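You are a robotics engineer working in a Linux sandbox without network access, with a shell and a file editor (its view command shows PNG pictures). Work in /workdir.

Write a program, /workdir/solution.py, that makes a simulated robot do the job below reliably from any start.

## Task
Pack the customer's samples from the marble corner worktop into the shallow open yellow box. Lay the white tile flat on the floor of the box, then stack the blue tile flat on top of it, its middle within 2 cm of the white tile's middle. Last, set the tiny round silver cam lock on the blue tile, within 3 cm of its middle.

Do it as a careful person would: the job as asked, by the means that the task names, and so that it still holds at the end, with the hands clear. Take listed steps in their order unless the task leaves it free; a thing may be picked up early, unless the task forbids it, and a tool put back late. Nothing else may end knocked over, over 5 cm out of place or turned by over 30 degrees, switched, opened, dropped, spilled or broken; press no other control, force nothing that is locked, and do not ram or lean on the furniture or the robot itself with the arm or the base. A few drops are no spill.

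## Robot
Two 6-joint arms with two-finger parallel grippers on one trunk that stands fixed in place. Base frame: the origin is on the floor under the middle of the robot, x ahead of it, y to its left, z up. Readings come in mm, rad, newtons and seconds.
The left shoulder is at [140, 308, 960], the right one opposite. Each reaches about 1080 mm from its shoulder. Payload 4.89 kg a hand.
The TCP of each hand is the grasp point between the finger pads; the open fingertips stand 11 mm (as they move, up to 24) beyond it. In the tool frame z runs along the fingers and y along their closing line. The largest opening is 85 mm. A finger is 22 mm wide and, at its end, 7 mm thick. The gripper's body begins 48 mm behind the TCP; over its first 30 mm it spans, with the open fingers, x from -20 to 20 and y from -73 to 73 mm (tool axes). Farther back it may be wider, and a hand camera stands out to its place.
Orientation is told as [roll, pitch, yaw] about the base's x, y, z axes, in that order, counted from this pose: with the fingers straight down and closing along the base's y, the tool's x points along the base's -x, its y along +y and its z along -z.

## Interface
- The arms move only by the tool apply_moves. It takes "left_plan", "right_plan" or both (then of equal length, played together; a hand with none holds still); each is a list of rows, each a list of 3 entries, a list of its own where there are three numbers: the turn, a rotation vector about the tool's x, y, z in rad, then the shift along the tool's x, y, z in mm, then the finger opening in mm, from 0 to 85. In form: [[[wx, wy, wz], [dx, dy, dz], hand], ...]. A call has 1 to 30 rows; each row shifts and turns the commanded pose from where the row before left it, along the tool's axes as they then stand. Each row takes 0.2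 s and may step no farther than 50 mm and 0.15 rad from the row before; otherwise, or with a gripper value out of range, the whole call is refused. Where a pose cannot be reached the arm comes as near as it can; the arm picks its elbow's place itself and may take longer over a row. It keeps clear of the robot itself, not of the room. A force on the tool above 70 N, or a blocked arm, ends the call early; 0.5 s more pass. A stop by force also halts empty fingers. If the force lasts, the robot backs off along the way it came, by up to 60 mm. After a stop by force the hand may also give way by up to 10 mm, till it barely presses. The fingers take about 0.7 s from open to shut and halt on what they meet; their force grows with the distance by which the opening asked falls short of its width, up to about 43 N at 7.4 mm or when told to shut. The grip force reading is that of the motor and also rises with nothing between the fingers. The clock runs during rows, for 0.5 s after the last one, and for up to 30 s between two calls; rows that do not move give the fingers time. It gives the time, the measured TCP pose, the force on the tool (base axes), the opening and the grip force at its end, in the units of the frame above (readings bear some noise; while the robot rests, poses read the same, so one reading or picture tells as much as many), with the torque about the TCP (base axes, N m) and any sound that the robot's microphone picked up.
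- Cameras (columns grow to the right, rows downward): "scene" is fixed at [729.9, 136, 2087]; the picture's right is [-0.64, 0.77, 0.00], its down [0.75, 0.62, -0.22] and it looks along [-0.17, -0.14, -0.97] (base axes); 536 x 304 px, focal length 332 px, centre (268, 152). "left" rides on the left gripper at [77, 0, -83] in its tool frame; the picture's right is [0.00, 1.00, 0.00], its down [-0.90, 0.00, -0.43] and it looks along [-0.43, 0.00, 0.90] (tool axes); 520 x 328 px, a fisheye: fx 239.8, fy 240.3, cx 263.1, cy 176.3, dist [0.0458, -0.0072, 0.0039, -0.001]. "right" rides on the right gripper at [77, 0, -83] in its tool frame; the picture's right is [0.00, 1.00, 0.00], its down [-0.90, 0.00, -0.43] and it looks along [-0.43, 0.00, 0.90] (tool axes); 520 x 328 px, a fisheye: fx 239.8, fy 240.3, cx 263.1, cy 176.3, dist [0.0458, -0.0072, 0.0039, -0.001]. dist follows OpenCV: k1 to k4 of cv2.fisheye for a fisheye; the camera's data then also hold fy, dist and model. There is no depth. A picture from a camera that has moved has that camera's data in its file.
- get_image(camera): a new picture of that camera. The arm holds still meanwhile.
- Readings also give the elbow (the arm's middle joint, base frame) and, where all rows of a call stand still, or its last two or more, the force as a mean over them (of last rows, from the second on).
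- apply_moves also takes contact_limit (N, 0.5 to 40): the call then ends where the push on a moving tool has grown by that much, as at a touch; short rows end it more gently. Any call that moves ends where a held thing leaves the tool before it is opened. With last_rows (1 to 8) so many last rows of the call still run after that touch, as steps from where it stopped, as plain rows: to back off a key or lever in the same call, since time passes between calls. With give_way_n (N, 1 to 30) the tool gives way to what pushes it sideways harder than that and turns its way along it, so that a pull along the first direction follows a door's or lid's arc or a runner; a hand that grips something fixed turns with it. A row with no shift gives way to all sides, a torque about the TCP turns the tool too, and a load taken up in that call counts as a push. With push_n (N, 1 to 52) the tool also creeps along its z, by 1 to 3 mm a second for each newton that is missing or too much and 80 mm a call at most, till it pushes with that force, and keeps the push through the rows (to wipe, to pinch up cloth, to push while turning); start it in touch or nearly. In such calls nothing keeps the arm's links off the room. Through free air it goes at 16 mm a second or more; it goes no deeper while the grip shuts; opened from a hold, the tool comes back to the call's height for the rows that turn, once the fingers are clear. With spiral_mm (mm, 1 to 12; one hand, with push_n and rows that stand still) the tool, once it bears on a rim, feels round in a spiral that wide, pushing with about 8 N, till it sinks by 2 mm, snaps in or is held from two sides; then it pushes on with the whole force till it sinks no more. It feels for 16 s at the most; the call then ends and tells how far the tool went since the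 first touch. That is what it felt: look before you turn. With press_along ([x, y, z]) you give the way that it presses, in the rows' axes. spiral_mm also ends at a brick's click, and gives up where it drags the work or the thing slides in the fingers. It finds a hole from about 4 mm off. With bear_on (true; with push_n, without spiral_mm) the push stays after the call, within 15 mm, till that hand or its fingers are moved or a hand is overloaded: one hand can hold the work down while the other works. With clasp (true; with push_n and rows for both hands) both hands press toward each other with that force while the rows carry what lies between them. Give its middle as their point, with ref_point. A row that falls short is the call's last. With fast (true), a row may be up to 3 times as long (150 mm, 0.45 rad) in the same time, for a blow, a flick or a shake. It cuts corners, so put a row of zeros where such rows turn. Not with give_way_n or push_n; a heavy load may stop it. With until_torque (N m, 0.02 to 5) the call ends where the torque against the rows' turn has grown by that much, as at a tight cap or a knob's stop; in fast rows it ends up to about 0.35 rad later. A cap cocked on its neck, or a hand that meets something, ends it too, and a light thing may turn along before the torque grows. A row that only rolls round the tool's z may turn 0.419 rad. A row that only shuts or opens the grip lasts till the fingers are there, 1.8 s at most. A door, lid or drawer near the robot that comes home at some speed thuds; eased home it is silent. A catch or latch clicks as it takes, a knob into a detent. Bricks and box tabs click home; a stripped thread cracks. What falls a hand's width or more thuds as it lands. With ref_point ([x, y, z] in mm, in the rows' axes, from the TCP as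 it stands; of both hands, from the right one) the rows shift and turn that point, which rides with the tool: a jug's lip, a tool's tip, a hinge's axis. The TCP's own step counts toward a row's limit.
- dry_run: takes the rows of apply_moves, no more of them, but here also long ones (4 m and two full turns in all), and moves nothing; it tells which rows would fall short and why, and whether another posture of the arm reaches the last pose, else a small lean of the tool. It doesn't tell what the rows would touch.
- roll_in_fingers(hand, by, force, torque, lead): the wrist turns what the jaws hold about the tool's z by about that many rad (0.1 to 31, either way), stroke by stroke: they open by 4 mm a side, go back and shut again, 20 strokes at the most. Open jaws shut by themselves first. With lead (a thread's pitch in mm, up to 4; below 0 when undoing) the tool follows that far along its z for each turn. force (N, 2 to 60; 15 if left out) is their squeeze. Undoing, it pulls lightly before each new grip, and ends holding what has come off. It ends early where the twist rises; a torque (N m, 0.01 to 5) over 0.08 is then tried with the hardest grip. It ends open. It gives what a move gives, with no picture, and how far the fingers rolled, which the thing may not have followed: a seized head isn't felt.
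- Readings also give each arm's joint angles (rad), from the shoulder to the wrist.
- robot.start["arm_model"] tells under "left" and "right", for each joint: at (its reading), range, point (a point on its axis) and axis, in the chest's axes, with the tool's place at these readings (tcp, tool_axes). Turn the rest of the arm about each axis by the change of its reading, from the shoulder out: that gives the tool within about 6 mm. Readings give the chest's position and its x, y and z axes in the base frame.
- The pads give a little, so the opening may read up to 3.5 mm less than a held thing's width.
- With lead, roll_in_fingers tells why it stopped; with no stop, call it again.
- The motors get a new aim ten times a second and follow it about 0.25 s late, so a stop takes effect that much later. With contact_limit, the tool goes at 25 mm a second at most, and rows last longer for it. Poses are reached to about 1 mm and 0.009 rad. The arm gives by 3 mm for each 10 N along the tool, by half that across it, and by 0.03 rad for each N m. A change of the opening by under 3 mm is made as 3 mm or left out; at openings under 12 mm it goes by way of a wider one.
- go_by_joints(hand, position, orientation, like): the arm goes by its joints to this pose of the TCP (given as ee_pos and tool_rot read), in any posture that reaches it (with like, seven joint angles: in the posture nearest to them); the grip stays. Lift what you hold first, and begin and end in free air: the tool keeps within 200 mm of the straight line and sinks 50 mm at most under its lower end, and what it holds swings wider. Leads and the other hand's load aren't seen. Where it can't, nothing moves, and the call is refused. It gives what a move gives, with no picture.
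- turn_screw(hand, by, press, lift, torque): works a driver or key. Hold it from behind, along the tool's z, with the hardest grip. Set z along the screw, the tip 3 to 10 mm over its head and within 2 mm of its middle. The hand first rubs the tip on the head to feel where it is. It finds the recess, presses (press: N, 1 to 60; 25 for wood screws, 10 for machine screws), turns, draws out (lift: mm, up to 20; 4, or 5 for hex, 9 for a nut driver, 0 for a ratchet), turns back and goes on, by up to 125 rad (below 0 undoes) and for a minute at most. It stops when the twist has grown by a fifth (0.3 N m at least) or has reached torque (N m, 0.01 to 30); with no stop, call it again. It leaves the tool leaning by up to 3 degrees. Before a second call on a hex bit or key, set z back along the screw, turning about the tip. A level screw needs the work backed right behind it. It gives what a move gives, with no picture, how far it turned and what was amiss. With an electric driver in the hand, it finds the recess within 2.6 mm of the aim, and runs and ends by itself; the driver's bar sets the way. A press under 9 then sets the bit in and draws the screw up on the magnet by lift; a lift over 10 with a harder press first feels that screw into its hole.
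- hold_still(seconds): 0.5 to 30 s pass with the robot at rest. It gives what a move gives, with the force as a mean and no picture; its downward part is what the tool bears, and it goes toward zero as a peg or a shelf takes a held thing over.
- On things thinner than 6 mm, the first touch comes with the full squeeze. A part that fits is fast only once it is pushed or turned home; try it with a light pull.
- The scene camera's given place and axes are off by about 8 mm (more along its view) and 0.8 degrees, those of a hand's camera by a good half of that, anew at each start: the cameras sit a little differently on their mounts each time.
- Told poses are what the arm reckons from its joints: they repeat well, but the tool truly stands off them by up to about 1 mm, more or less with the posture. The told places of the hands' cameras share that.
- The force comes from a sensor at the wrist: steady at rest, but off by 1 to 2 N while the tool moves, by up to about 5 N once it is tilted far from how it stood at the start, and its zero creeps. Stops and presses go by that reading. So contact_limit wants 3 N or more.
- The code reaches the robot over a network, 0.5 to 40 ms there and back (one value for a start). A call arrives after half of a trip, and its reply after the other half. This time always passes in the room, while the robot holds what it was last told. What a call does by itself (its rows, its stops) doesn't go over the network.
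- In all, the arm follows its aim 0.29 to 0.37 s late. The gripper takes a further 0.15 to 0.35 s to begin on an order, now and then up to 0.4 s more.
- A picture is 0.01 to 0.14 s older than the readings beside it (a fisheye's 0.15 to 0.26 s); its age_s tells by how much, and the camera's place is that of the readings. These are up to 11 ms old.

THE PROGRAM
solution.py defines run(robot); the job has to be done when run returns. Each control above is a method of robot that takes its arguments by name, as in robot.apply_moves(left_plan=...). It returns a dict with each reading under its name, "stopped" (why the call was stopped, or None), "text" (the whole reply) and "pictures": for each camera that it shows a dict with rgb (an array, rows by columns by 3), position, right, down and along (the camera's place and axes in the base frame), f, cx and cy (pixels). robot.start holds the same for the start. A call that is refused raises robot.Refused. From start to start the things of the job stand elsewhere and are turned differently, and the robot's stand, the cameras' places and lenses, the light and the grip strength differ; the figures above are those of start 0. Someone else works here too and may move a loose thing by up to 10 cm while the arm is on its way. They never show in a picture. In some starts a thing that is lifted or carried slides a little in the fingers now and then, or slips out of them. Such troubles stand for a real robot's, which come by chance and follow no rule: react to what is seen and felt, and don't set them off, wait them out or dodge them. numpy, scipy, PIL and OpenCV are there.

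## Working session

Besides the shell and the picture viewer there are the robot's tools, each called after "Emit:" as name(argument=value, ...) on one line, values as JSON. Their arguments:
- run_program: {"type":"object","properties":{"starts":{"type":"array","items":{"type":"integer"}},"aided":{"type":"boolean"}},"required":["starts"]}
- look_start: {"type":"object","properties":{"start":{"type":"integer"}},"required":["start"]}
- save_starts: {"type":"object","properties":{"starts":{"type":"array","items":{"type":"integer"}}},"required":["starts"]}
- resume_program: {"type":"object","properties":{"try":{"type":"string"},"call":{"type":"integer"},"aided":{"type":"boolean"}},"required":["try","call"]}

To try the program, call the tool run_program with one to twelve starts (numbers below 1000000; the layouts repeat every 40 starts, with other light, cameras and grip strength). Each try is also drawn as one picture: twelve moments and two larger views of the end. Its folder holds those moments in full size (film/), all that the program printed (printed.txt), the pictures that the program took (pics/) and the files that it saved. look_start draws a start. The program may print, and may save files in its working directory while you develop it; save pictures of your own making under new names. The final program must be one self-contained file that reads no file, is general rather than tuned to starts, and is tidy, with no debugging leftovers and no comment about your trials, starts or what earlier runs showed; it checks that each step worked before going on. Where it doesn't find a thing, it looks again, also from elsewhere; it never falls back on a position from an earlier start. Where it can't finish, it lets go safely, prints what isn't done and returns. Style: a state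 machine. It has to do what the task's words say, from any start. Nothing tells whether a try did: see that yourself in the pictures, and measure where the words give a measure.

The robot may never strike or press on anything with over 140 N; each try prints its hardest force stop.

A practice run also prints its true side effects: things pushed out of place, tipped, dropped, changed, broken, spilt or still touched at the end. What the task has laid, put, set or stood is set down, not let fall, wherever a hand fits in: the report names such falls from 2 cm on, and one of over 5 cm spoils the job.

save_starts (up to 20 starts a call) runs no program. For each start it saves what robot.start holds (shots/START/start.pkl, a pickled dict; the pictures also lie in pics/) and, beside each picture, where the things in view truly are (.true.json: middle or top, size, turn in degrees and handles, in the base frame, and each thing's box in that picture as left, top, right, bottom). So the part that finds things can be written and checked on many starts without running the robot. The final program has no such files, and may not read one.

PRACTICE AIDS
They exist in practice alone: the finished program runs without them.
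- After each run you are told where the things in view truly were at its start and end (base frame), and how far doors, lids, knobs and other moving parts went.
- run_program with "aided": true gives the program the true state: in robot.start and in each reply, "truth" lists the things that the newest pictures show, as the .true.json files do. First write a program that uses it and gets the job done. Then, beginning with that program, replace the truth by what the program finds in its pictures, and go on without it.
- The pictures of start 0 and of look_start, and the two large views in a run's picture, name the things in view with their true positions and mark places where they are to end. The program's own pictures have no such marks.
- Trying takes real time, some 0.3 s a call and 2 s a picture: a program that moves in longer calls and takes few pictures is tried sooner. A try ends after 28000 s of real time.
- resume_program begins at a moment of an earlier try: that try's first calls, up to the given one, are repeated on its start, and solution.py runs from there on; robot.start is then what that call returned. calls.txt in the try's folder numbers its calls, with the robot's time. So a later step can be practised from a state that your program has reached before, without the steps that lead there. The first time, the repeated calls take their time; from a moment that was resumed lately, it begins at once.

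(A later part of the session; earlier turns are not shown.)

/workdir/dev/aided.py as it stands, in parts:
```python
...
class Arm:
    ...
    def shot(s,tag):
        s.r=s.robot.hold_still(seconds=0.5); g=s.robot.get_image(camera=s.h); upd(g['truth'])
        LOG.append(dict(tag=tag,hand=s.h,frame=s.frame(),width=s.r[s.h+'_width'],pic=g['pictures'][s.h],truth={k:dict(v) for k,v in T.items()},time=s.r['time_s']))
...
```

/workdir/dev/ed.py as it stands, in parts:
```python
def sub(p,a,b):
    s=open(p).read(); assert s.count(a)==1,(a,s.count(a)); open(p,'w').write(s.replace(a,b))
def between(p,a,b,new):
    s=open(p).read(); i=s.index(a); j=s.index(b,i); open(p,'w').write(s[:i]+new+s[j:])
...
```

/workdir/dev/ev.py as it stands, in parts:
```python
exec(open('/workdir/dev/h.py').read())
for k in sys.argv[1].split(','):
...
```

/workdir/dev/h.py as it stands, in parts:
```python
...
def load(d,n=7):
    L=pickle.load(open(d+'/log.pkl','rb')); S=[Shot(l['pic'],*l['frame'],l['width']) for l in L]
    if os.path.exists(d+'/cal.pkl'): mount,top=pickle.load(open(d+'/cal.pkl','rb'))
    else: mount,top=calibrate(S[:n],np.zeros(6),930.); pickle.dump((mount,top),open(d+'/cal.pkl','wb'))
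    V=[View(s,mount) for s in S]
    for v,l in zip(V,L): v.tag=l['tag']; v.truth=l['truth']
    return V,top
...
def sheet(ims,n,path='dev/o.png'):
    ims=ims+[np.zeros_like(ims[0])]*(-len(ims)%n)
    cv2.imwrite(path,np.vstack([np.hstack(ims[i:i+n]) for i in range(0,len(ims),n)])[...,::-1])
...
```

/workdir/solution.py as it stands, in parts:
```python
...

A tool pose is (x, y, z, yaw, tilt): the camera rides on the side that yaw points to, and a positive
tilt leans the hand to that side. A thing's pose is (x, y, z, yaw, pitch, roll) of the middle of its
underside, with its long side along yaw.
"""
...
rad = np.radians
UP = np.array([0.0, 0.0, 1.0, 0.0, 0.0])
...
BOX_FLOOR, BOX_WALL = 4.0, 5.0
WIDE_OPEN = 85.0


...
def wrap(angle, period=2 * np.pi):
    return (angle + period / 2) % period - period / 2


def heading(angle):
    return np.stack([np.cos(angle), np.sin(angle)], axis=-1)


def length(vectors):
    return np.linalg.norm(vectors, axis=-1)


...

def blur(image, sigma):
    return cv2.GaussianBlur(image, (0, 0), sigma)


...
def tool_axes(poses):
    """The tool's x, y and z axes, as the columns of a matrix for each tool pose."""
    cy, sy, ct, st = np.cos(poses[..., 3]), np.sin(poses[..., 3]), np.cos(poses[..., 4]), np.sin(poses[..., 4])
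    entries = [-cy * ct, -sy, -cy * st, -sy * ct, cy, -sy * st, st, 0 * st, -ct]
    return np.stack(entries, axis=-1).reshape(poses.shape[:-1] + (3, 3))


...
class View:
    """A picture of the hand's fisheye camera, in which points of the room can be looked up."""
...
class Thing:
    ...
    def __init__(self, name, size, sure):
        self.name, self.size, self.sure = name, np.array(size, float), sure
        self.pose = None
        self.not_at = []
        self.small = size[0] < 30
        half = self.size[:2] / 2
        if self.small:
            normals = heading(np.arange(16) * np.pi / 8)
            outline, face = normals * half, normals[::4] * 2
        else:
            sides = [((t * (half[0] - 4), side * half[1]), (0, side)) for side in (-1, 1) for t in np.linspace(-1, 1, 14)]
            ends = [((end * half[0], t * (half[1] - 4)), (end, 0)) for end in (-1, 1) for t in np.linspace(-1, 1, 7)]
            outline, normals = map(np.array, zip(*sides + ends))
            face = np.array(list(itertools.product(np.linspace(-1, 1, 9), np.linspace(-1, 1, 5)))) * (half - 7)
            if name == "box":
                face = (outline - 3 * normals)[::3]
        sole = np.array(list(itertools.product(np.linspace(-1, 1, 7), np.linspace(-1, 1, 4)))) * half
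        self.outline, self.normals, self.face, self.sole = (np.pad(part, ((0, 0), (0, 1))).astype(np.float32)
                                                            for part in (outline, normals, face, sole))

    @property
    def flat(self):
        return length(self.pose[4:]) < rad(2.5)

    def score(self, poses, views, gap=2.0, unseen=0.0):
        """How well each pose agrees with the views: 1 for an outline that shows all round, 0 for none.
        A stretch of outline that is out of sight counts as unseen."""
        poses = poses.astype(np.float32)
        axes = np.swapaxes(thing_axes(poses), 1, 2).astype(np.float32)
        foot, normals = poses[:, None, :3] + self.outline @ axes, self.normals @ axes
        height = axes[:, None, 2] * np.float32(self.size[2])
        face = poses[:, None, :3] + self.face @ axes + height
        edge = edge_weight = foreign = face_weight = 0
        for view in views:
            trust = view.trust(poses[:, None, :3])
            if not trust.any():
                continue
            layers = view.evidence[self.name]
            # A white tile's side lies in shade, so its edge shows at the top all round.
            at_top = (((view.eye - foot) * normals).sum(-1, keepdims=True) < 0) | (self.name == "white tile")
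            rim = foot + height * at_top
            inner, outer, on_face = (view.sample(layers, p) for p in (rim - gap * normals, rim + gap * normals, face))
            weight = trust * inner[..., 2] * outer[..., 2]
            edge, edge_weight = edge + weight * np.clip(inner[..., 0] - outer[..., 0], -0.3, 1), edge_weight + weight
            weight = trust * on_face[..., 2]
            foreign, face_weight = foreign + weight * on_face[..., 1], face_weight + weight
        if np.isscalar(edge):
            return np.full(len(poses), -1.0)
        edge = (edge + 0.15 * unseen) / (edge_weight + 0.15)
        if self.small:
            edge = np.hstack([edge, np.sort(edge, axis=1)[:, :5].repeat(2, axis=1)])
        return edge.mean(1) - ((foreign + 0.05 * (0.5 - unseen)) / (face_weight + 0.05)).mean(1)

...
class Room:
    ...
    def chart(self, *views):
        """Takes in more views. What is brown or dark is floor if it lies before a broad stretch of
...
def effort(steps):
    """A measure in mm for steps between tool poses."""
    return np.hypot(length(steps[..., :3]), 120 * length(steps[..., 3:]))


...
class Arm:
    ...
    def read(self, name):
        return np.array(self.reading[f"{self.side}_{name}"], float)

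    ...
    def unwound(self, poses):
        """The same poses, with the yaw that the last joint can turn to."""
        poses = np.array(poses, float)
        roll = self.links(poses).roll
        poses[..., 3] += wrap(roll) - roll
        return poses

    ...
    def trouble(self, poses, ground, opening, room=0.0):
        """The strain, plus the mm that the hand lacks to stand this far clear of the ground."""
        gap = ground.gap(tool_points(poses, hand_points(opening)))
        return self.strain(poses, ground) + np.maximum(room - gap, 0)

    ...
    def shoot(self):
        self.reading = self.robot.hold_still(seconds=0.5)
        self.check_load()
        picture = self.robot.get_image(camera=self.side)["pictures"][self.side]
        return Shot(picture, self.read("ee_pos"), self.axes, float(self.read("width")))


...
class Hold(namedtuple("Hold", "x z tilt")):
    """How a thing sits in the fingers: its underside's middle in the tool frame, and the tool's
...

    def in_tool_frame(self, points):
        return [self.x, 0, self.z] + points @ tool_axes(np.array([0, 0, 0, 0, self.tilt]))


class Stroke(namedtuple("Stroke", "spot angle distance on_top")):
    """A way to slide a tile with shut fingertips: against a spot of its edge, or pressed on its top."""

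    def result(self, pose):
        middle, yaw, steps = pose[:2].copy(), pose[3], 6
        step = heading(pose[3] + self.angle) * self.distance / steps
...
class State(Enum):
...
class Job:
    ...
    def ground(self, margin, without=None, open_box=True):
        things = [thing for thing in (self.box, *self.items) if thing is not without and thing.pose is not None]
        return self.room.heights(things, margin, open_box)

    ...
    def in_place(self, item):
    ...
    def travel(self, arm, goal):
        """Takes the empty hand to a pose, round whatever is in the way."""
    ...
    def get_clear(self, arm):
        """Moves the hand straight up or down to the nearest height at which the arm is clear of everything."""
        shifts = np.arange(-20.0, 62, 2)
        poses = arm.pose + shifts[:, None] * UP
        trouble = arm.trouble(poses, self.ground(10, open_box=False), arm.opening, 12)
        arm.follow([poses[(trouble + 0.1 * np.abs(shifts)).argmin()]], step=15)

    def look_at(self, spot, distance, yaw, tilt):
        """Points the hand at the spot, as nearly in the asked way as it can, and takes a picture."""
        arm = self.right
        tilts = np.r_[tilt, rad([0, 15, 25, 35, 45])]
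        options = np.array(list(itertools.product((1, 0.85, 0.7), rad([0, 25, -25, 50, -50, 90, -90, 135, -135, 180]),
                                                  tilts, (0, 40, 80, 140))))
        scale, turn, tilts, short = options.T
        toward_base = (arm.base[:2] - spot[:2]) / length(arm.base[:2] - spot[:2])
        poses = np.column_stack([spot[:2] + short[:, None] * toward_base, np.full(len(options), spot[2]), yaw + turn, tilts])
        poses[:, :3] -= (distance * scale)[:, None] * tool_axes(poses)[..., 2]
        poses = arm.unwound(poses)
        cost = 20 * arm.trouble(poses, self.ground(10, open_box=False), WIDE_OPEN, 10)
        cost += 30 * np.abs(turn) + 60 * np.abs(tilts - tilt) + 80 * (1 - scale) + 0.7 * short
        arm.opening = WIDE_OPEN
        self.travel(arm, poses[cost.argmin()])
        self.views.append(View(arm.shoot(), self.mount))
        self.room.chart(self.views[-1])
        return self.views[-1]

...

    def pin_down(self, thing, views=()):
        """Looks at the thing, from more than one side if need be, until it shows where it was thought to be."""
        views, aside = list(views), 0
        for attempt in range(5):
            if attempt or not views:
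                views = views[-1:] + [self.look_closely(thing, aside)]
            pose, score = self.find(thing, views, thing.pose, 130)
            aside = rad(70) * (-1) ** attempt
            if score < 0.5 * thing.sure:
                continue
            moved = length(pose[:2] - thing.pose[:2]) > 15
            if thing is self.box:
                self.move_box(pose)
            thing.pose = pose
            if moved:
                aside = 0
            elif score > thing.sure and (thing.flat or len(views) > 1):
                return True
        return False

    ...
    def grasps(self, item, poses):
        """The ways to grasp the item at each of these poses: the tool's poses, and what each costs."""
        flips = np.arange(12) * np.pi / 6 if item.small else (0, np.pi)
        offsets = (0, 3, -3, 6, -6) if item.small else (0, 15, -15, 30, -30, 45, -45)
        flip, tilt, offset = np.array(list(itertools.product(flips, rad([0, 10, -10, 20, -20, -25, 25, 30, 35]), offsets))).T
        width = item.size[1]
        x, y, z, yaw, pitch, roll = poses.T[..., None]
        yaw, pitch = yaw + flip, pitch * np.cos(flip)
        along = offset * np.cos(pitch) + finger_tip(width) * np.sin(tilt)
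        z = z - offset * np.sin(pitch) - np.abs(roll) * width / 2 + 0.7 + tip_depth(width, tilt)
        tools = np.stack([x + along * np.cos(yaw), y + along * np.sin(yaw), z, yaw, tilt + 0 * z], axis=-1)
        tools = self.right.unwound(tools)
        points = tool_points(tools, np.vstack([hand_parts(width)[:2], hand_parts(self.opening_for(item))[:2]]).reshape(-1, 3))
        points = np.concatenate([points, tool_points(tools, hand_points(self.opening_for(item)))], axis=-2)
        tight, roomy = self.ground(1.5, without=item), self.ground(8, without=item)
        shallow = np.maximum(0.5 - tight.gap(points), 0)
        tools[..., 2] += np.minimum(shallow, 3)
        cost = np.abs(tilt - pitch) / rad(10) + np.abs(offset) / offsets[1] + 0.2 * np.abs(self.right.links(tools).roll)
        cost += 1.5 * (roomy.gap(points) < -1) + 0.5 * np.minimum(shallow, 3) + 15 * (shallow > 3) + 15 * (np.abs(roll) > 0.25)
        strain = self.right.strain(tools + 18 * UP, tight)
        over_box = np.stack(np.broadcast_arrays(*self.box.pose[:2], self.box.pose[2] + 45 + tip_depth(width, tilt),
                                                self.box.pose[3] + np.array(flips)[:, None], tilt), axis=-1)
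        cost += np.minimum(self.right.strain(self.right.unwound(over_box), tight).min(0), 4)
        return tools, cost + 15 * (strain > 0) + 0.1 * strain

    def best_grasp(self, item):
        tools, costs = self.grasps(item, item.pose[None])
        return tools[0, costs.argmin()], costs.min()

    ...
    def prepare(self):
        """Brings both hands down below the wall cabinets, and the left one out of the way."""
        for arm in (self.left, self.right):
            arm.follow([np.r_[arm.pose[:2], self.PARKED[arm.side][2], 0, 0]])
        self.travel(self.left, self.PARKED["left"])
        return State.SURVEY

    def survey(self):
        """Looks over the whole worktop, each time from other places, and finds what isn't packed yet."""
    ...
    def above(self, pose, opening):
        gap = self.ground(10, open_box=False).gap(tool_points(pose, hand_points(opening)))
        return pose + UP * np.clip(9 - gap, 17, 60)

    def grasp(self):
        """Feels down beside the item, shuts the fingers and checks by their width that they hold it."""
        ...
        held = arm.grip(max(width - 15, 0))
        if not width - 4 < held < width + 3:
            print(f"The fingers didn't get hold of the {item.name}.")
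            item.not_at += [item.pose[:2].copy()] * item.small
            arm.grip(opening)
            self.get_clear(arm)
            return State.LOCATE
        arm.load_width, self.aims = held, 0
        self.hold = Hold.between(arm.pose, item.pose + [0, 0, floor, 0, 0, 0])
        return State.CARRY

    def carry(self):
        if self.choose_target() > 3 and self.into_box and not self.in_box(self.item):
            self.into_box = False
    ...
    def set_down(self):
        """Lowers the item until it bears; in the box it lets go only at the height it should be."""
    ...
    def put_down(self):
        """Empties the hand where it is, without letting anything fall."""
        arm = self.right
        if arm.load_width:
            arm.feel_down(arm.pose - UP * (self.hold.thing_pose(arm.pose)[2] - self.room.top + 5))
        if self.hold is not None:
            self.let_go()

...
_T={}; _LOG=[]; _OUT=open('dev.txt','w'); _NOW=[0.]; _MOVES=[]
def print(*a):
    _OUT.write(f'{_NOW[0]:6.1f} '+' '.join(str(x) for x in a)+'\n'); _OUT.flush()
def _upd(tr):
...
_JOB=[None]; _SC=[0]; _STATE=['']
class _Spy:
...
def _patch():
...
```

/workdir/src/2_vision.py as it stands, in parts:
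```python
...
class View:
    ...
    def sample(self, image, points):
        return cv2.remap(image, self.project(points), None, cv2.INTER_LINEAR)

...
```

```bash
cd /workdir; cat dev/h.py dev/wrap.py dev/s.sh dev/build.sh dev/ed.py; ls runs; cat shots/0/pics/*right*.true.json | head -80
```

```text
import sys,glob,pickle,time
for f in sorted(glob.glob('/workdir/src/[0-9]*.py')): exec(compile(open(f).read(),f,'exec'))
np.set_printoptions(suppress=True,linewidth=220,precision=2)
KEY={'white':'white tile','blue':'blue tile','lock':'cam lock','box':'box'}
TH={'white':Thing('white tile',(150,75,8),.3),'blue':Thing('blue tile',(150,75,8),.4),'box':Thing('box',(200,140,35),.4),'lock':Thing('cam lock',(14,14,12),.5)}
import os
def load(d,n=7):
    L=pickle.load(open(d+'/log.pkl','rb')); S=[Shot(l['pic'],*l['frame'],l['width']) for l in L]
    if os.path.exists(d+'/cal.pkl'): mount,top=pickle.load(open(d+'/cal.pkl','rb'))
    else: mount,top=calibrate(S[:n],np.zeros(6),930.); pickle.dump((mount,top),open(d+'/cal.pkl','wb'))
    V=[View(s,mount) for s in S]
    for v,l in zip(V,L): v.tag=l['tag']; v.truth=l['truth']
    return V,top
def tr(v,k):
    t=v.truth[k]; return np.array([*t['centre'][:2],t['centre'][2]-TH[k].size[2]/2,rad(t['yaw']+(0 if k=='box' else 90)),0,0])
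def err(p,t): return np.round([*seen_from(t,p[:2]),np.degrees(wrap(p[3]-t[3],np.pi))],1)
def sheet(ims,n,path='dev/o.png'):
    ims=ims+[np.zeros_like(ims[0])]*(-len(ims)%n)
    cv2.imwrite(path,np.vstack([np.hstack(ims[i:i+n]) for i in range(0,len(ims),n)])[...,::-1])
def draw(v,th,p,im=None,col=(255,0,0)):
    im=v.shot.picture['rgb'].copy() if im is None else im
    for u in v.project(thing_points(p,th.outline+[0,0,th.size[2]])): cv2.circle(im,tuple(np.round(u).astype(int).tolist()),1,col,-1)
    return im
def plan(room,V=(),size=(400,380)):
    im=np.zeros(room.grid.shape[:2]+(3,),np.uint8); seen,pale,brown,dark=np.moveaxis(room.seen,-1,0)
    im[pale]=(160,160,160); im[dark&~pale]=(50,50,80); im[brown&~room.bare]=(150,80,40); im[room.bare]=(220,220,220)
    im[room.clutter>169,0]=255; im[room.clutter>169,2]//=2; im[(room.inset>0)&(room.inset<5)]=(0,255,0)
    for v in V:
        p=((v.shot.tcp[:2]-room.LOW)/2).astype(int); q=((v.eye[:2]-room.LOW)/2).astype(int); cv2.line(im,p[::-1].tolist(),q[::-1].tolist(),(0,0,255),1); cv2.circle(im,p[::-1].tolist(),2,(0,0,255),-1)
    return cv2.resize(im[::-1,::-1],size,interpolation=cv2.INTER_AREA)


# ================= development wrapper =================
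import pickle, time, builtins, traceback
np.set_printoptions(suppress=True, linewidth=200, precision=1)
_T={}; _LOG=[]; _OUT=open('dev.txt','w'); _NOW=[0.]; _MOVES=[]
def print(*a):
    _OUT.write(f'{_NOW[0]:6.1f} '+' '.join(str(x) for x in a)+'\n'); _OUT.flush()
def _upd(tr):
    tiles=[t for t in tr if t['name']=='wall tile']; new={}
    if len(tiles)==2: new['white'],new['blue']=tiles
    elif tiles:
        t=tiles[0]; c=[k for k in('white','blue') if k in _T]
        new[min(c,key=lambda k:length(np.subtract(_T[k]['centre'],t['centre']))) if len(c)==2 else 'white' if t['centre'][1]>-5 else 'blue']=t
        if len(c)==2 and _JOB[0].item is not None and _JOB[0].item.name[:4] in('whit','blue') and min(length(np.subtract(_T[k]['centre'],t['centre'])) for k in c)>3: new={_JOB[0].item.name.split()[0]:t}
    for t in tr:
        if t['name']=='cam lock': new['lock']=t
        if t['name']=='kit tray' and 'centre' in t: new['box']=t
    for k,t in new.items():
        if k in _T and length(np.subtract(_T[k]['centre'],t['centre']))>4 and not _JOB[0].right.load_width: print('   truth',k,_T[k]['centre'],'->',t['centre'],t['yaw'],'tilt',t['tilt'])
    _T.update(new)
_JOB=[None]; _SC=[0]; _STATE=['']
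class _Spy:
    def __init__(s,r): s.r=r; s.start=r.start; s.Refused=r.Refused
    def apply_moves(s,**k):
        o=s.r.apply_moves(**k); _NOW[0]=o['time_s']
        if o['stopped'] and 'as was asked' not in o['stopped']: print('   STOP',o['stopped'][11:62],o['right_ee_pos'],np.degrees(o['right_tool_rot']),'w',o['right_width'],'was',_JOB[0].right.load_width,'F',o['right_force'])
        return o
    def hold_still(s,**k):
        o=s.r.hold_still(**k); _NOW[0]=o['time_s']; s.last=o; return o
    def get_image(s,**k):
        o=s.r.get_image(**k); _upd(o.get('truth',[])); a=_JOB[0].right
        _LOG.append(dict(tag=_STATE[0],frame=(a.read('ee_pos'),a.axes),width=float(a.read('width')),pic=o['pictures']['right'],truth=dict(_T),time=_NOW[0],hold=_JOB[0].hold and tuple(_JOB[0].hold)))
        return o
def _err(th,p):
    k=th.name.split()[0].replace('cam','lock')
    if p is None or k not in _T: return ''
    t=_T[k]; q=np.array([*t['centre'],rad(t['yaw']+(0 if k=='box' else 90))]); c=thing_points(p,np.array([[0,0,th.size[2]/2]]))[0]
    return f"err {np.r_[seen_from(q,c[:2]),c[2]-q[2]]} {0 if th.small else np.degrees(wrap(p[3]-q[3],np.pi)):.1f} tilt {np.degrees(p[4:])} true {t['tilt']}"
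def _patch():
    for st in State:
        def mk(f,n):
            def g(self):
                _STATE[0]=n+' '+(self.item.name.split()[0] if self.item else ''); c=time.process_time(); print(_STATE[0].upper(),'' if self.into_box else 'aside')
                return f(self)
            return g
        setattr(Job,st.name.lower(),mk(getattr(Job,st.name.lower()),st.name.lower()))
    f0=Job.find
    def find(self,th,views,c,r):
        s=f0(self,th,views,c,r); print(f'   find {th.name} v{len(_LOG)-1} n{len(views)} {s.score:.2f}',None if s.pose is None else s.pose[:3],_err(th,s.pose)); return s
    Job.find=find
    f1=Arm.feel_down
    def fd(self,p):
        t=f1(self,p); print('   feel',t,'F',self.read('force')[2],f'{self.pose[2]-p[2]:.1f} above end; pose',self.pose[:3],np.degrees(self.pose[3:])); return t
    Arm.feel_down=fd
    f2=Arm.follow
    def fo(self,path,**k):
        t=f2(self,path,**k); e=self.pose-self.unwound(path[-1])
        if not t and effort(e)>4: print('   SHORT',self.side,np.array(path[-1]),e)
        return t
    Arm.follow=fo
    f3=Job.plan_stroke
    def ps(self,tile):
        r=f3(self,tile)
        if r: print('   push',r[1].side,r[0].spot[:2],np.degrees(wrap(r[0].angle+tile.pose[3])).round(),r[0][2:],'tilt',np.degrees(r[2][4]).round(),'cost now',self.best_grasp(tile)[1].round(1),'expect',r[0].result(tile.pose)[[0,1,3]]*[1,1,57.3])
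        return r
    Job.plan_stroke=ps
    f5=Thing.score
    def sc(self,poses,views,gap=2.0,unseen=0.0):
        r=f5(self,poses,views,gap,unseen)
        if gap==3 and unseen and len(poses)==1: _SC[0]=round(float(r[0]),2)
        return r
    Thing.score=sc
    f4=Job.aim
    def aim(self):
        b=self.box.pose.copy(); r=f4(self); print('   held',np.array(self.hold)*[1,1,57.3],_err(self.item,self.hold.thing_pose(self.right.pose)),'| box','MOVED' if (b!=self.box.pose).any() else '',r.name,_SC[0]); return r
    Job.aim=aim
def run(robot):
    _patch(); spy=_Spy(robot); job=_JOB[0]=Job(spy); _upd(robot.start.get('truth',[]))
    try: job.run()
    except Exception: print(traceback.format_exc()); builtins.print('CRASH',traceback.format_exc()[-600:])
    finally:
        pickle.dump(_LOG,open('log.pkl','wb')); pickle.dump((job.mount,job.room.top),open('cal.pkl','wb'))
    L=open('dev.txt').read().splitlines()
    builtins.print(' / '.join(l[7:60] for l in L if l[7:11] in('The ','A mo','A fi','Not ','Both') or 'SHORT' in l), '| cpu',round(time.process_time()),'pushes',job.pushes,'surveys',job.surveys,'end',job.room.end_x)
#!/bin/sh
# brief view of a run's log
for d in "$@"; do echo "== $d"; grep -v -E 'CHOOSE|CHECK|SET_DOWN|AIM ' $d/dev.txt | sed 's/tilt \[0. 0.\] true 0//; s/  */ /g'; done
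#!/bin/sh
cd /workdir; cat src/[0-9]*.py > solution.py; [ "$1" = final ] || cat dev/wrap.py >> solution.py; python3 -m py_compile solution.py; rm -rf __pycache__
def sub(p,a,b):
    s=open(p).read(); assert s.count(a)==1,(a,s.count(a)); open(p,'w').write(s.replace(a,b))
def between(p,a,b,new):
    s=open(p).read(); i=s.index(a); j=s.index(b,i); open(p,'w').write(s[:i]+new+s[j:])
H='src/1_head.py'; V='src/2_vision.py'; R='src/3_room.py'; J='src/4_job.py'; W='dev/wrap.py'
002_start0
003_start19
004_start19
005_start0
005_start1
005_start2
005_start3
006_start10
006_start11
006_start12
006_start13
006_start14
006_start15
006_start4
006_start5
006_start6
006_start7
006_start8
006_start9
007_start16
007_start17
007_start18
007_start19
007_start40
007_start41
007_start42
007_start44
007_start46
007_start47
007_start50
007_start52
008_start47
009_start45
009_start47
010_start47
011_start0
012_start1
012_start3
012_start5
012_start7
013_start7
014_start7
015_start13
015_start15
015_start19
015_start3
015_start4
015_start6
016_start19
017_start19
018_start19
019_start10
019_start12
019_start17
019_start19
019_start6
019_start7
020_start12
021_start12
{"time_s": 0.0, "things": [{"name": "wall tile", "centre": [895.0, 3.0, 934.0], "size": [75.0, 150.0, 8.0], "yaw": 66.0, "tilt": 0, "foot_top_z": [930.0, 938.0]}, {"name": "kit tray", "top": [591.0, -308.0, 934.0], "size": [184.0, 124.0], "yaw": 62.0}, {"name": "wall tile", "centre": [794.0, -235.0, 934.0], "size": [75.0, 150.0, 8.0], "yaw": -90.0, "tilt": 0, "foot_top_z": [930.0, 938.0], "box": [282, 296, 318, 331]}, {"name": "cam lock", "centre": [788.0, -474.0, 936.0], "size": [14.0, 14.0, 12.0], "yaw": 30.0, "tilt": 0, "foot_top_z": [930.0, 942.0], "box": [197, 309, 205, 316]}, {"name": "kit tray", "centre": [591.0, -308.0, 947.0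], "size": [200.0, 140.0, 35.0], "yaw": 62.0, "tilt": 0, "foot_top_z": [930.0, 965.0], "box": [203, 209, 340, 303]}]}
```

View /workdir/dev/o.png

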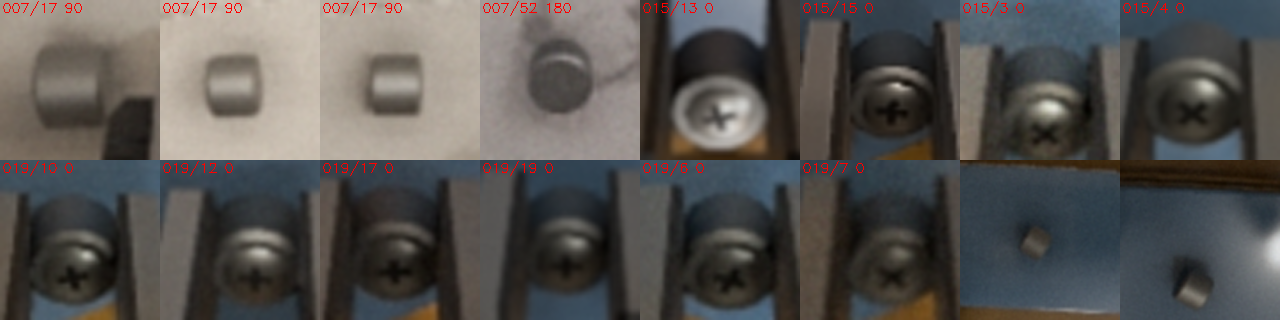

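```bash
cd /workdir; cp -r src src_019; python3 - <<'E'
import pickle,numpy as np
s=pickle.load(open('shots/0/start.pkl','rb')); m=s['arm_model']['right']
for k in m: print(k,m[k])
E
cat > /tmp/e.py <<'E'
exec(open('dev/ed.py').read())
sub(H,'''A tool pose is (x, y, z, yaw, tilt): the camera rides on the side that yaw points to, and a positive
tilt leans the hand to that side. A thing's pose is (x, y, z, yaw, pitch, roll) of the middle of its
underside, with its long side along yaw.''','''A tool pose is (x, y, z, yaw, tilt): the camera looks past the fingers along yaw, and a positive tilt
leans the wrist that way. A thing's pose is (x, y, z, yaw, pitch, roll) of the middle of its
underside, with its long side along yaw.''')
sub(H,'''WIDE_OPEN = 85.0
''','''
# The hand: its largest opening, the camera's place in the tool frame, and the two tilts between
# which it turns a lock that has fallen over.
WIDE_OPEN = 85.0
CAMERA = np.array([77.0, 0.0, -83.0])
TURNING_TILTS = rad([-12, 60])
''')
sub(J,'''    def in_tool_frame(self, points):
        return [self.x, 0, self.z] + points @ tool_axes(np.array([0, 0, 0, 0, self.tilt]))
''','''    def in_tool_frame(self, points):
        return [self.x, 0, self.z] + points @ tool_axes(np.array([0, 0, 0, 0, self.tilt]))

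    def turned(self, tilt, radius):
        """The same hold on a round thing that is to be set down with the tool at another tilt."""
        up = radius * UP[:3]
        x, _, z = self.in_tool_frame(up) - up @ tool_axes(np.array([0, 0, 0, 0, tilt]))
        return Hold(x, z, tilt)
''')
between(J,'''    def look_at(self, spot''','''    def pin_down(''','''    def look_from(self, poses, costs):
        """Takes a picture from the cheapest of these tool poses that is clear of everything."""
        arm = self.right
        poses = arm.unwound(poses)
        costs = costs + 20 * arm.trouble(poses, self.ground(10, open_box=False), WIDE_OPEN, 10)
        arm.opening = WIDE_OPEN
        self.travel(arm, poses[costs.argmin()])
        self.views.append(View(arm.shoot(), self.mount))
        self.room.chart(self.views[-1])
        return self.views[-1]

    def look_at(self, spot, distance, yaw, tilt):
        """Points the hand at the spot, as nearly in the asked way as it can, and takes a picture."""
        turns, tilts = rad([0, 25, -25, 50, -50, 90, -90, 135, -135, 180]), np.r_[tilt, rad([0, 15, 25, 35, 45])]
        scale, turn, tilts, short = combinations((1, 0.85, 0.7), turns, tilts, (0, 40, 80, 140))
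        toward_base = self.right.base[:2] - spot[:2]
        places = spot[:2] + short[:, None] * toward_base / length(toward_base)
        poses = np.column_stack([places, spot[2] + 0 * short, yaw + turn, tilts])
        poses[:, :3] -= (distance * scale)[:, None] * tool_axes(poses)[..., 2]
        return self.look_from(poses, 30 * np.abs(turn) + 60 * np.abs(tilts - tilt) + 80 * (1 - scale) + 0.7 * short)

    def look_along(self, spot, outward):
        """Takes a picture with the camera close to the spot, in one of these directions from it."""
        arm = self.right
        side, yaw, tilt, distance = combinations(range(len(outward)), np.arange(24) * np.pi / 12,
                                                 rad([0, 15, 30, 45]), (105, 115, 130, 150, 180))
        outward = outward[side.astype(int)]
        poses = np.column_stack([spot + distance[:, None] * outward, yaw, tilt])
        axes = tool_axes(poses)
        poses[:, :3] -= axes @ CAMERA
        x, y, z = np.einsum("ni,nij->jn", -outward, axes)
        out_of_sight = (np.abs(y) > 0.35) | (x < -0.75) | (x > 0.05)
        return self.look_from(poses, distance + 0.05 * effort(arm.unwound(poses) - arm.pose) + 1000 * out_of_sight)

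    def look_closely(self, thing, aside):
        """Looks at a loose tile the way it is to be grasped, and at all else from above."""
        if thing.small and not aside:
            return self.look_along(thing.pose[:3], UP[None, :3])
        if thing is self.box or self.in_place(thing):
            yaw = self.right.pose[3]
            yaw += wrap(self.box.pose[3] + np.pi / 2 - yaw, np.pi)
            return self.look_at(thing.pose[:3], 125, yaw + aside, rad(20))
        pose, _ = self.best_grasp(thing)
        return self.look_at(thing.pose[:3], 95, pose[3] + aside, rad(20) if aside else pose[4])

''')
sub(H,'''def blur(image, sigma):''','''def combinations(*choices):
    """Every way to take one of each kind of choice, as one array for each kind."""
    return np.array(list(itertools.product(*choices))).T


def blur(image, sigma):''')
sub(J,'''        flips = np.arange(12) * np.pi / 6 if item.small else (0, np.pi)
        offsets = (0, 3, -3, 6, -6) if item.small else (0, 15, -15, 30, -30, 45, -45)
        flip, tilt, offset = np.array(list(itertools.product(flips, rad([0, 10, -10, 20, -20, -25, 25, 30, 35]), offsets))).T
''','''        flips = rad(np.arange(0, 360, 180 if not item.small else 30 if item.head[2] else 90))
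        offsets = (0, 3, -3, 6, -6) if item.small else (0, 15, -15, 30, -30, 45, -45)
        tilts = [*rad([0, 10, -10, 20, -20, -25, 25, 30, 35]), *(() if item.upright else TURNING_TILTS)]
        flip, tilt, offset = combinations(flips, tilts, offsets)
''')
sub(J,'''        cost += 1.5 * (roomy''','''        if not item.upright:
            cost = np.where(item.turns_up(tools) & (offset == -6), 0, 5 + cost)
        cost += 1.5 * (roomy''')
sub(V,'''        self.pose = None
        self.not_at = []
''','''        self.pose = None
        self.head = UP[:3]
        self.not_at = []
''')
sub(V,'''    def score(self, poses''','''    @property
    def upright(self):
        return self.head[2] > 0

    def turns_up(self, tools):
        """Whether the head comes nearer to the top if a hand that grasps it so goes to its other turning tilt."""
        ahead = heading(tools[..., 3]) @ self.head[:2]
        ways = [(tools[..., 4] == tilt) & (way * ahead > 0.9 + self.head[2]) for tilt, way in zip(TURNING_TILTS, (-1, 1))]
        return ways[0] | ways[1]

    def score(self, poses''')
sub(J,'''        self.hold = Hold.between(arm.pose, item.pose + [0, 0, floor, 0, 0, 0])
''','''        self.hold = Hold.between(arm.pose, item.pose + [0, 0, floor, 0, 0, 0])
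        self.into_box &= item.upright
        if item.turns_up(pose):
            self.hold = self.hold.turned(TURNING_TILTS.sum() - pose[4], width / 2)
''')
E
python3 /tmp/e.py
cat > dev/probe_turn.py <<'E'

def run(robot):
    _patch(); spy=_Spy(robot); job=_JOB[0]=Job(spy); _upd(robot.start.get('truth',[]))
    lock=job.lock; head=UP[:3].copy()
    try:
        job.prepare(); job.survey(); job.item=lock
        for k in range(5):
            _STATE[0]=f'top {k}'
            ok=job.pin_down(lock); print('pin',ok,_T['lock'], 'head',head)
            _LOG[-1]['head']=head.copy(); _LOG[-1]['pose']=lock.pose.copy()
            if abs(head[2])<.7:
                h=np.r_[head[:2]/length(head[:2]),0]; lock.pose[3]=np.arctan2(h[1],h[0])
                for sgn in (1,-1):
                    _STATE[0]=f'end {sgn}'
                    job.look_along(lock.pose[:3]+[0,0,7],np.array([sgn*h*.72+[0,0,.69]])); _LOG[-1]['head']=head.copy(); _LOG[-1]['pose']=lock.pose.copy()
                lock.head=h*(1 if k>=3 else -1)
            else: lock.head=-UP[:3]
            if k==4: break
            job.into_box=False
            print('grasp',job.best_grasp(lock))
            try:
                st=job.grasp()
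                if st is not State.CARRY: continue
                ht=head@job.right.axes
                job.carry(); 
                ax=job.right.axes; job.set_down(); head=ax@ht; head=np.r_[0,0,np.sign(head[2])] if abs(head[2])>.7 else head
            except Slipped:
                print('The lock slipped'); job.put_down(); job.get_clear(job.right); lock.head=UP[:3]; _STATE[0]='top slip'; job.pin_down(lock); _LOG[-1]['pose']=lock.pose.copy(); break
    except Exception: print(traceback.format_exc()); builtins.print('CRASH',traceback.format_exc()[-600:])
    finally:
        pickle.dump(_LOG,open('log.pkl','wb')); pickle.dump((job.mount,job.room.top),open('cal.pkl','wb'))
E
dev/build.sh; cat dev/probe_turn.py >> solution.py; grep -n "class Thing" -A12 solution.py | head -20
```

```text
at [-0.16022, -0.53791, 0.0, 1.86541, 1.3261, 1.57027, -0.16197]
range [[-2.96706, 2.96706], [-1.65806, 1.95477], [0.0, 0.0], [0.03491, 2.86234], [-1.15192, 4.76475], [-2.96706, 2.96706], [-3.05433, 3.05433]]
point [[60.0, -420.0, 0.0], [82.0, -283.8, 0.0], [82.0, -283.8, 0.0], [-153.8, -378.4, 365.0], [221.8, -439.1, 459.4], [242.0, -313.7, 459.4], [340.6, -329.6, 359.3]]
axis [[0.0, 0.0, 1.0], [0.1595, 0.9872, 0.0], [0.0, 0.0, 0.0], [0.1595, 0.9872, 0.0], [-0.1595, -0.9872, 0.0], [-0.9872, 0.1595, 0.0015], [-0.0014, 0.0008, -1.0]]
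slides [False, False, False, False, False, False, False]
tcp [340.4, -329.4, 217.2]
tool_axes [[-1.0, -0.0018, 0.0014], [-0.0018, 1.0, 0.0008], [-0.0014, 0.0008, -1.0]]
282:class Thing:
283-    """A thing of known size that is found by laying its outline over the pictures."""
284-
285-    def __init__(self, name, size, sure):
286-        self.name, self.size, self.sure = name, np.array(size, float), sure
287-        self.pose = None
288-        self.head = UP[:3]
289-        self.not_at = []
290-        self.small = size[0] < 30
291-        half = self.size[:2] / 2
292-        if self.small:
293-            normals = heading(np.arange(16) * np.pi / 8)
294-            outline, face = normals * half, normals[::4] * 2
```

Emit:
run_program(starts=[0,2,4], aided=true)

```text
start 0: the program ran to its end; ended at 177 s after 112 calls; force stops 0; side effects: none; picture: runs/022_start0/film.png
truly, at the start (base frame, mm): wall tile middle [895.0, 3.0, 934.0], turned 66.0 degrees; kit tray top [591.0, -308.0, 934.0], turned 62.0 degrees; wall tile middle [794.0, -235.0, 934.0], turned -90.0 degrees; cam lock middle [788.0, -474.0, 936.0], turned 30.0 degrees; kit tray middle [591.0, -308.0, 947.0], turned 62.0 degrees
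truly, at the end (base frame, mm): wall tile middle [895.0, 3.0, 934.0], turned 66.0 degrees; kit tray top [591.0, -308.0, 934.0], turned 62.0 degrees; wall tile middle [794.0, -235.0, 934.0], turned -90.0 degrees; cam lock middle [660.0, -562.0, 936.0], turned 29.0 degrees; kit tray middle [591.0, -308.0, 947.0], turned 62.0 degrees; left base top drawer middle [598.0, -343.0, 787.0], slid to 0.0 (shut 0.0, open 380.0); faucet carton middle [1042.0, -425.0, 1005.0], turned 171.0 degrees
truly, parts that move: left base top drawer slides from 0 (shut) to 380 (open) mm: 0 at the start, 0 to 0 on the way, 0 at the end

start 2: the program ran to its end; ended at 234 s after 140 calls; force stops 0; side effects: cam tipped; picture: runs/022_start2/film.png
truly, at the start (base frame, mm): wall tile middle [930.0, 65.0, 934.0], turned 130.0 degrees; kit tray top [665.0, -436.0, 934.0], turned 137.0 degrees; wall tile middle [1001.0, -116.0, 934.0], turned -90.0 degrees; cam lock middle [865.0, -260.0, 936.0], turned 135.0 degrees; kit tray middle [665.0, -436.0, 947.0], turned 137.0 degrees
truly, at the end (base frame, mm): wall tile middle [930.0, 65.0, 934.0], turned 130.0 degrees; kit tray top [665.0, -436.0, 934.0], turned 137.0 degrees; wall tile middle [1001.0, -116.0, 934.0], turned -90.0 degrees; cam lock middle [719.0, -228.0, 937.0], turned -119.0 degrees; kit tray middle [665.0, -436.0, 947.0], turned 137.0 degrees; left base top drawer middle [647.0, -344.0, 787.0], slid to 0.0 (shut 0.0, open 380.0); left base middle drawer middle [647.0, -310.0, 509.0], slid to 0.0 (shut 0.0, open 380.0)
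truly, parts that move: left base top drawer slides from 0 (shut) to 380 (open) mm: 0 at the start, 0 to 0 on the way, 0 at the end; left base middle drawer slides from 0 (shut) to 380 (open) mm: 0 at the start, 0 to 0 on the way, 0 at the end

start 4: the program ran to its end; ended at 173 s after 103 calls; force stops 0; side effects: none; picture: runs/022_start4/film.png
truly, at the start (base frame, mm): wall tile middle [858.0, 22.0, 934.0], turned -165.0 degrees; kit tray top [622.0, -274.0, 934.0], turned 74.0 degrees; wall tile middle [834.0, -156.0, 934.0], turned -90.0 degrees; cam lock middle [753.0, -263.0, 936.0], turned 131.0 degrees; kit tray middle [622.0, -274.0, 947.0], turned 74.0 degrees
truly, at the end (base frame, mm): wall tile middle [858.0, 22.0, 934.0], turned -165.0 degrees; kit tray top [622.0, -274.0, 934.0], turned 74.0 degrees; wall tile middle [834.0, -156.0, 934.0], turned -90.0 degrees; cam lock middle [682.0, -537.0, 936.0], turned 117.0 degrees; kit tray middle [622.0, -274.0, 947.0], turned 74.0 degrees; left base top drawer middle [548.0, -343.0, 787.0], slid to 0.0 (shut 0.0, open 380.0); faucet carton middle [1137.0, -390.0, 1005.0], turned 171.0 degrees
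truly, parts that move: left base top drawer slides from 0 (shut) to 380 (open) mm: 0 at the start, 0 to 0 on the way, 0 at the end
```

```bash
cd /workdir; for s in 0 2 4; do echo == $s; grep -v -E 'SURVEY|PREPARE|CARRY|SET_DOWN|GRASP|truth' runs/022_start$s/dev.txt | sed "s/'name.*'centre'//; s/'size': [^]]*]//; s/'foot_top_z.*}//" | tail -n +4| cut -c1-170; done
cat > dev/locks.py <<'E'
exec(open('/workdir/dev/h.py').read())
def patch(v,centre,normal,half=10,step=0.25):
    a=np.cross([0,0,1],normal) if abs(normal[2])<.9 else np.array([1.,0,0]); a=a/length(a); b=np.cross(normal,a)
    g=np.arange(-half,half,step); P=centre+g[:,None,None]*a+g[None,:,None]*b
    return v.sample(v.shot.picture['rgb'],P)
ims=[]
for d in sys.argv[1:]:
    V,top=load(d); L=pickle.load(open(d+'/log.pkl','rb'))
    for v,l in zip(V,L):
        if 'pose' not in l: continue
        p=l['pose']
        if v.tag.startswith('top'): im=patch(v,p[:3]+[0,0,12],np.array([0,0,1.]))
        else:
            n=np.r_[heading(p[3])*0,0]; h=l['head']; n=np.r_[h[:2]/length(h[:2]),0]*int(v.tag.split()[1]); im=patch(v,p[:3]+[0,0,7]+6*n,n).transpose(1,0,2)[::-1]
        im=cv2.resize(np.ascontiguousarray(im),(140,140),interpolation=cv2.INTER_CUBIC); cv2.putText(im,f"{d.split('start')[1]} {v.tag} {v.truth['lock']['tilt']}",(2,10),0,.4,(255,0,0)); ims.append(im)
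sheet(ims,9)
E
python3 dev/locks.py runs/022_start{0,2,4}
```

```text
== 0
  36.9    find cam lock v9 n10 0.68 [ 787.8 -470.9  930.3] err [ 2.8 -1.4  0.3] 0.0 tilt [0. 0.] true 0
  49.5    find cam lock v10 n1 0.46 [ 789.9 -475.7  930.3] err [-2.4 -0.8  0.3] 0.0 tilt [0. 0.] true 0
  49.5 pin True {: [788.0, -474.0, 936.0], , 'yaw': 30.0, 'tilt': 0,  head [0. 0. 1.]
  49.5 grasp (array([ 778.9, -475.7,  956.5,   -0. ,   -0.2]), np.float64(0.0))
  57.1    feel True F 0.7 2.6 above end; pose [ 779.1 -475.9  953.7] [ -0.1 -11.8]
  66.3    feel True F 2.8 6.6 above end; pose [ 712.5 -492.4  953. ] [29.5 59.9]
  72.5    find cam lock v11 n1 0.72 [ 707.3 -503.4  930.3] err [-3.1  3.3 -0.7] 0.0 tilt [0. 0.] true 90
  72.5 pin True {: [703.0, -502.0, 937.0], , 'yaw': 119.0, 'tilt': 90,  head [0.8 0.5 0.3]
  86.3 grasp (array([ 697.9, -508.9,  956.5,    0.5,   -0.2]), np.float64(0.0))
  92.2    feel True F 0.8 2.8 above end; pose [ 697.8 -508.7  953.9] [ 30.4 -11.8]
 101.3    feel True F 3.0 4.7 above end; pose [ 713.5 -512.3  951.5] [29.9 59.5]
 107.2    find cam lock v14 n1 0.41 [ 741.6 -460.5  930.3] err [-67.6  19.7   0.3] 0.0 tilt [0. 0.] true 180
 109.9    find cam lock v15 n2 0.34 [ 706.1 -522.4  930.3] err [1.8 2.7 0.3] 0.0 tilt [0. 0.] true 180
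 112.5    find cam lock v16 n2 0.34 [ 706.7 -523.2  930.3] err [2.3 3.5 0.3] 0.0 tilt [0. 0.] true 180
 116.0    find cam lock v17 n2 0.39 [ 707.  -523.   930.3] err [2.1 3.7 0.3] 0.0 tilt [0. 0.] true 180
 122.3    find cam lock v18 n2 0.50 [ 704.4 -517.7  930.3] err [-2.3 -0.2  0.3] 0.0 tilt [0. 0.] true 180
 122.3 pin True {: [704.0, -520.0, 936.0], , 'yaw': 164.0, 'tilt': 180,  head [ 0.  0. -1.]
 122.3 grasp (array([ 693.5, -517.7,  956.5,    0. ,   -0.2]), np.float64(0.0))
 128.7    feel True F 0.2 2.7 above end; pose [ 693.6 -518.   953.8] [ -0.  -11.8]
 137.9    feel True F 2.6 7.4 above end; pose [ 692.4 -532.9  954.3] [30. 60.]
 143.7    find cam lock v19 n1 0.77 [ 685.5 -544.8  930.3] err [-4.2 -1.7 -0.7] 0.0 tilt [0. 0.] true 90
 143.7 pin True {: [682.0, -542.0, 937.0], , 'yaw': 30.0, 'tilt': 90,  head [-0.8 -0.5 -0.3]
 153.4 grasp (array([ 676.1, -550.3,  956.5,    0.5,   -0.2]), np.float64(0.0))
 162.5    feel True F 0.4 2.8 above end; pose [ 675.7 -550.6  953.9] [ 30.4 -12. ]
 171.5    feel True F 3.4 6.1 above end; pose [ 673.6 -553.4  952.4] [30.1 59.7]
 177.5    find cam lock v22 n1 0.70 [ 663.3 -564.9  930.3] err [-4.1 -1.5  0.3] 0.0 tilt [0. 0.] true 0
 177.5 pin True {: [660.0, -562.0, 936.0], , 'yaw': 29.0, 'tilt': 0,  head [0. 0. 1.]
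== 2
  39.4    find cam lock v9 n10 0.86 [ 864.1 -260.4  930.9] err [ 0.9 -0.3  0.9] 0.0 tilt [0. 0.] true 0
  51.6    find cam lock v10 n1 0.37 [ 866.  -247.2  930.9] err [-9.8 -8.4  0.9] 0.0 tilt [0. 0.] true 0
  54.8    find cam lock v11 n2 0.41 [ 869.4 -262.   930.9] err [-1.7  4.5  0.9] 0.0 tilt [0. 0.] true 0
  57.4    find cam lock v12 n2 0.61 [ 869.4 -262.1  930.9] err [-1.7  4.6  0.9] 0.0 tilt [0. 0.] true 0
  57.4 pin True {: [865.0, -260.0, 936.0], , 'yaw': 135.0, 'tilt': 0,  head [0. 0. 1.]
  57.4 grasp (array([ 858.5, -262.1,  957.1,    0. ,   -0.2]), np.float64(0.0))
  64.7    feel True F 1.5 3.3 above end; pose [ 859.  -262.5  955.1] [  0.1 -11.8]
  74.6    feel True F 0.3 4.3 above end; pose [ 806.9 -253.   952.2] [-60.  60.]
  80.5    find cam lock v13 n1 0.28 [ 806.4 -245.7  930.9] err [-7.7 -4.1 -0.1] 0.0 tilt [0. 0.] true 90
  86.7    find cam lock v14 n2 0.35 [ 803.5 -254.4  930.9] err [-13.8   2.8  -0.1] 0.0 tilt [0. 0.] true 90
  93.3    find cam lock v15 n2 0.31 [ 807.7 -245.7  930.9] err [-8.4 -5.2 -0.1] 0.0 tilt [0. 0.] true 90
  99.8    find cam lock v16 n2 0.31 [ 800.  -243.2  930.9] err [-2.4  0.3 -0.1] 0.0 tilt [0. 0.] true 90
 106.4    find cam lock v17 n2 0.41 [ 799.9 -242.9  930.9] err [-2.1  0.1 -0.1] 0.0 tilt [0. 0.] true 90
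 106.4 pin True {: [799.0, -241.0, 937.0], , 'yaw': 30.0, 'tilt': 90,  head [ 0.5 -0.8  0.3]
 120.3 grasp (array([ 794.5, -233.4,  957.1,   -1.1,   -0.2]), np.float64(0.0))
 125.8    feel True F 0.7 3.2 above end; pose [ 794.5 -233.3  955. ] [-60.1 -11.9]
 135.2    feel True F 0.3 5.2 above end; pose [ 787.  -233.1  952.5] [-59.3  60.2]
 141.3    find cam lock v20 n1 0.27 [ 782.3 -224.1  930.9] err [-3.1 -4.2  0.9] 0.0 tilt [0. 0.] true 180
 147.5    find cam lock v21 n2 0.28 [ 780.9 -224.4  930.9] err [-3.8 -2.9  0.9] 0.0 tilt [0. 0.] true 180
 153.9    find cam lock v22 n2 0.34 [ 779.2 -220.6  930.9] err [-0.5 -0.3  0.9] 0.0 tilt [0. 0.] true 180
 160.3    find cam lock v23 n2 0.32 [ 779.  -220.5  930.9] err [-0.5 -0.1  0.9] 0.0 tilt [0. 0.] true 180
 166.7    find cam lock v24 n2 0.37 [ 778.8 -220.9  930.9] err [-1.  -0.   0.9] 0.0 tilt [0. 0.] true 180
 166.7 pin False {: [779.0, -220.0, 936.0], , 'yaw': -14.0, 'tilt': 180,  head [ 0.  0. -1.]
 166.7 grasp (array([ 767.9, -220.9,  957.1,    0. ,   -0.2]), np.float64(0.0))
 173.2    feel True F 0.8 3.2 above end; pose [ 768.2 -221.1  955. ] [ -0.1 -11.8]
 182.5    feel True F -1.5 8.4 above end; pose [ 712.6 -227.2  955.4] [-30.3  60. ]
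 188.6    find cam lock v25 n1 0.41 [ 705.8 -232.6  930.9] err [ 6.9  7.3 -0.1] 0.0 tilt [0. 0.] true 90
 188.6 pin True {: [703.0, -223.0, 937.0], , 'yaw': 150.0, 'tilt': 90,  head [-0.8  0.5 -0.3]
 198.4 grasp (array([ 693.3, -225.3,  953. ,    2.6,    1. ]), np.float64(0.0))
 205.1    feel True F 1.4 3.1 above end; pose [ 693.1 -224.8  951.4] [150.2  60. ]
 214.2    feel True F 0.5 7.6 above end; pose [ 708.2 -224.5  956.5] [150.  -11.9]
 218.9    find cam lock v28 n1 0.48 [ 667.9 -189.7  930.9] err [-63.2   8.7  -0.1] 0.0 tilt [0. 0.] true 90
 221.4    find cam lock v29 n2 0.25 [ 666.2 -184.4  930.9] err [-67.3  12.5  -0.1] 0.0 tilt [0. 0.] true 90
 230.8    find cam lock v30 n2 0.74 [ 719.3 -228.2  930.9] err [ 0.4  0.  -0.1] 0.0 tilt [0. 0.] true 90
 234.0    find cam lock v31 n2 0.51 [ 719.3 -228.   930.9] err [ 0.2  0.1 -0.1] 0.0 tilt [0. 0.] true 90
 234.0 pin True {: [719.0, -228.0, 937.0], , 'yaw': -119.0, 'tilt': 90,  head [0. 0. 1.]
== 4
  39.4    find cam lock v9 n10 0.65 [ 752.6 -264.3  931.4] err [1.2 0.7 1.4] 0.0 tilt [0. 0.] true 0
  54.7    find cam lock v10 n1 0.54 [ 756.8 -266.9  931.4] err [-0.3  5.4  1.4] 0.0 tilt [0. 0.] true 0
  54.7 pin True {: [753.0, -263.0, 936.0], , 'yaw': 131.0, 'tilt': 0,  head [0. 0. 1.]
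  54.7 grasp (array([ 745.8, -266.9,  957.6,   -0. ,   -0.2]), np.float64(0.0))
  60.5    feel True F 0.6 2.3 above end; pose [ 746.1 -266.3  954.5] [ -0.1 -11.8]
  70.8    feel True F 1.9 4.0 above end; pose [ 787.3 -387.3  951.6] [60.4 59.8]
  76.8    find cam lock v11 n1 0.72 [ 785.6 -402.   931.4] err [-1.   5.8  0.4] 0.0 tilt [0. 0.] true 90
  76.8 pin True {: [780.0, -400.0, 937.0], , 'yaw': 150.0, 'tilt': 90,  head [0.5 0.8 0.3]
  90.9 grasp (array([ 780.1, -411.5,  957.6,    1. ,   -0.2]), np.float64(0.0))
  97.0    feel True F 0.9 2.1 above end; pose [ 780.8 -411.3  954.3] [ 59.8 -11.8]
 106.4    feel True F 3.4 5.8 above end; pose [ 786.6 -407.3  953.4] [60.1 60.1]
 112.7    find cam lock v14 n1 0.36 [ 782.8 -423.3  931.4] err [-2.2  2.9  1.4] 0.0 tilt [0. 0.] true 180
 115.6    find cam lock v15 n2 0.48 [ 780.9 -422.1  931.4] err [-0.6  1.3  1.4] 0.0 tilt [0. 0.] true 180
 115.6 pin True {: [780.0, -421.0, 936.0], , 'yaw': 104.0, 'tilt': 180,  head [ 0.  0. -1.]
 115.6 grasp (array([ 769.9, -422.1,  957.6,    0. ,   -0.2]), np.float64(0.0))
 122.4    feel True F 1.2 2.3 above end; pose [ 770.2 -421.9  954.5] [  0.3 -12.1]
 132.0    feel True F 1.3 6.9 above end; pose [ 712.6 -512.5  954.5] [29.7 59.9]
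 138.1    find cam lock v16 n1 0.78 [ 702.8 -524.1  931.4] err [-0.3  5.   0.4] 0.0 tilt [0. 0.] true 90
 138.1 pin True {: [700.0, -520.0, 937.0], , 'yaw': 121.0, 'tilt': 90,  head [-0.8 -0.5 -0.3]
 147.9 grasp (array([ 693.4, -529.7,  957.6,    0.5,   -0.2]), np.float64(0.0))
 157.3    feel True F 0.8 2.1 above end; pose [ 693.4 -529.6  954.3] [ 30.5 -12.1]
 166.6    feel True F 3.2 7.1 above end; pose [ 693.3 -532.1  954.6] [29.7 59.7]
 172.8    find cam lock v19 n1 0.65 [ 683.8 -542.2  931.4] err [0.7 5.5 1.4] 0.0 tilt [0. 0.] true 0
 172.8 pin True {: [682.0, -537.0, 936.0], , 'yaw': 117.0, 'tilt': 0,  head [0. 0. 1.]
```

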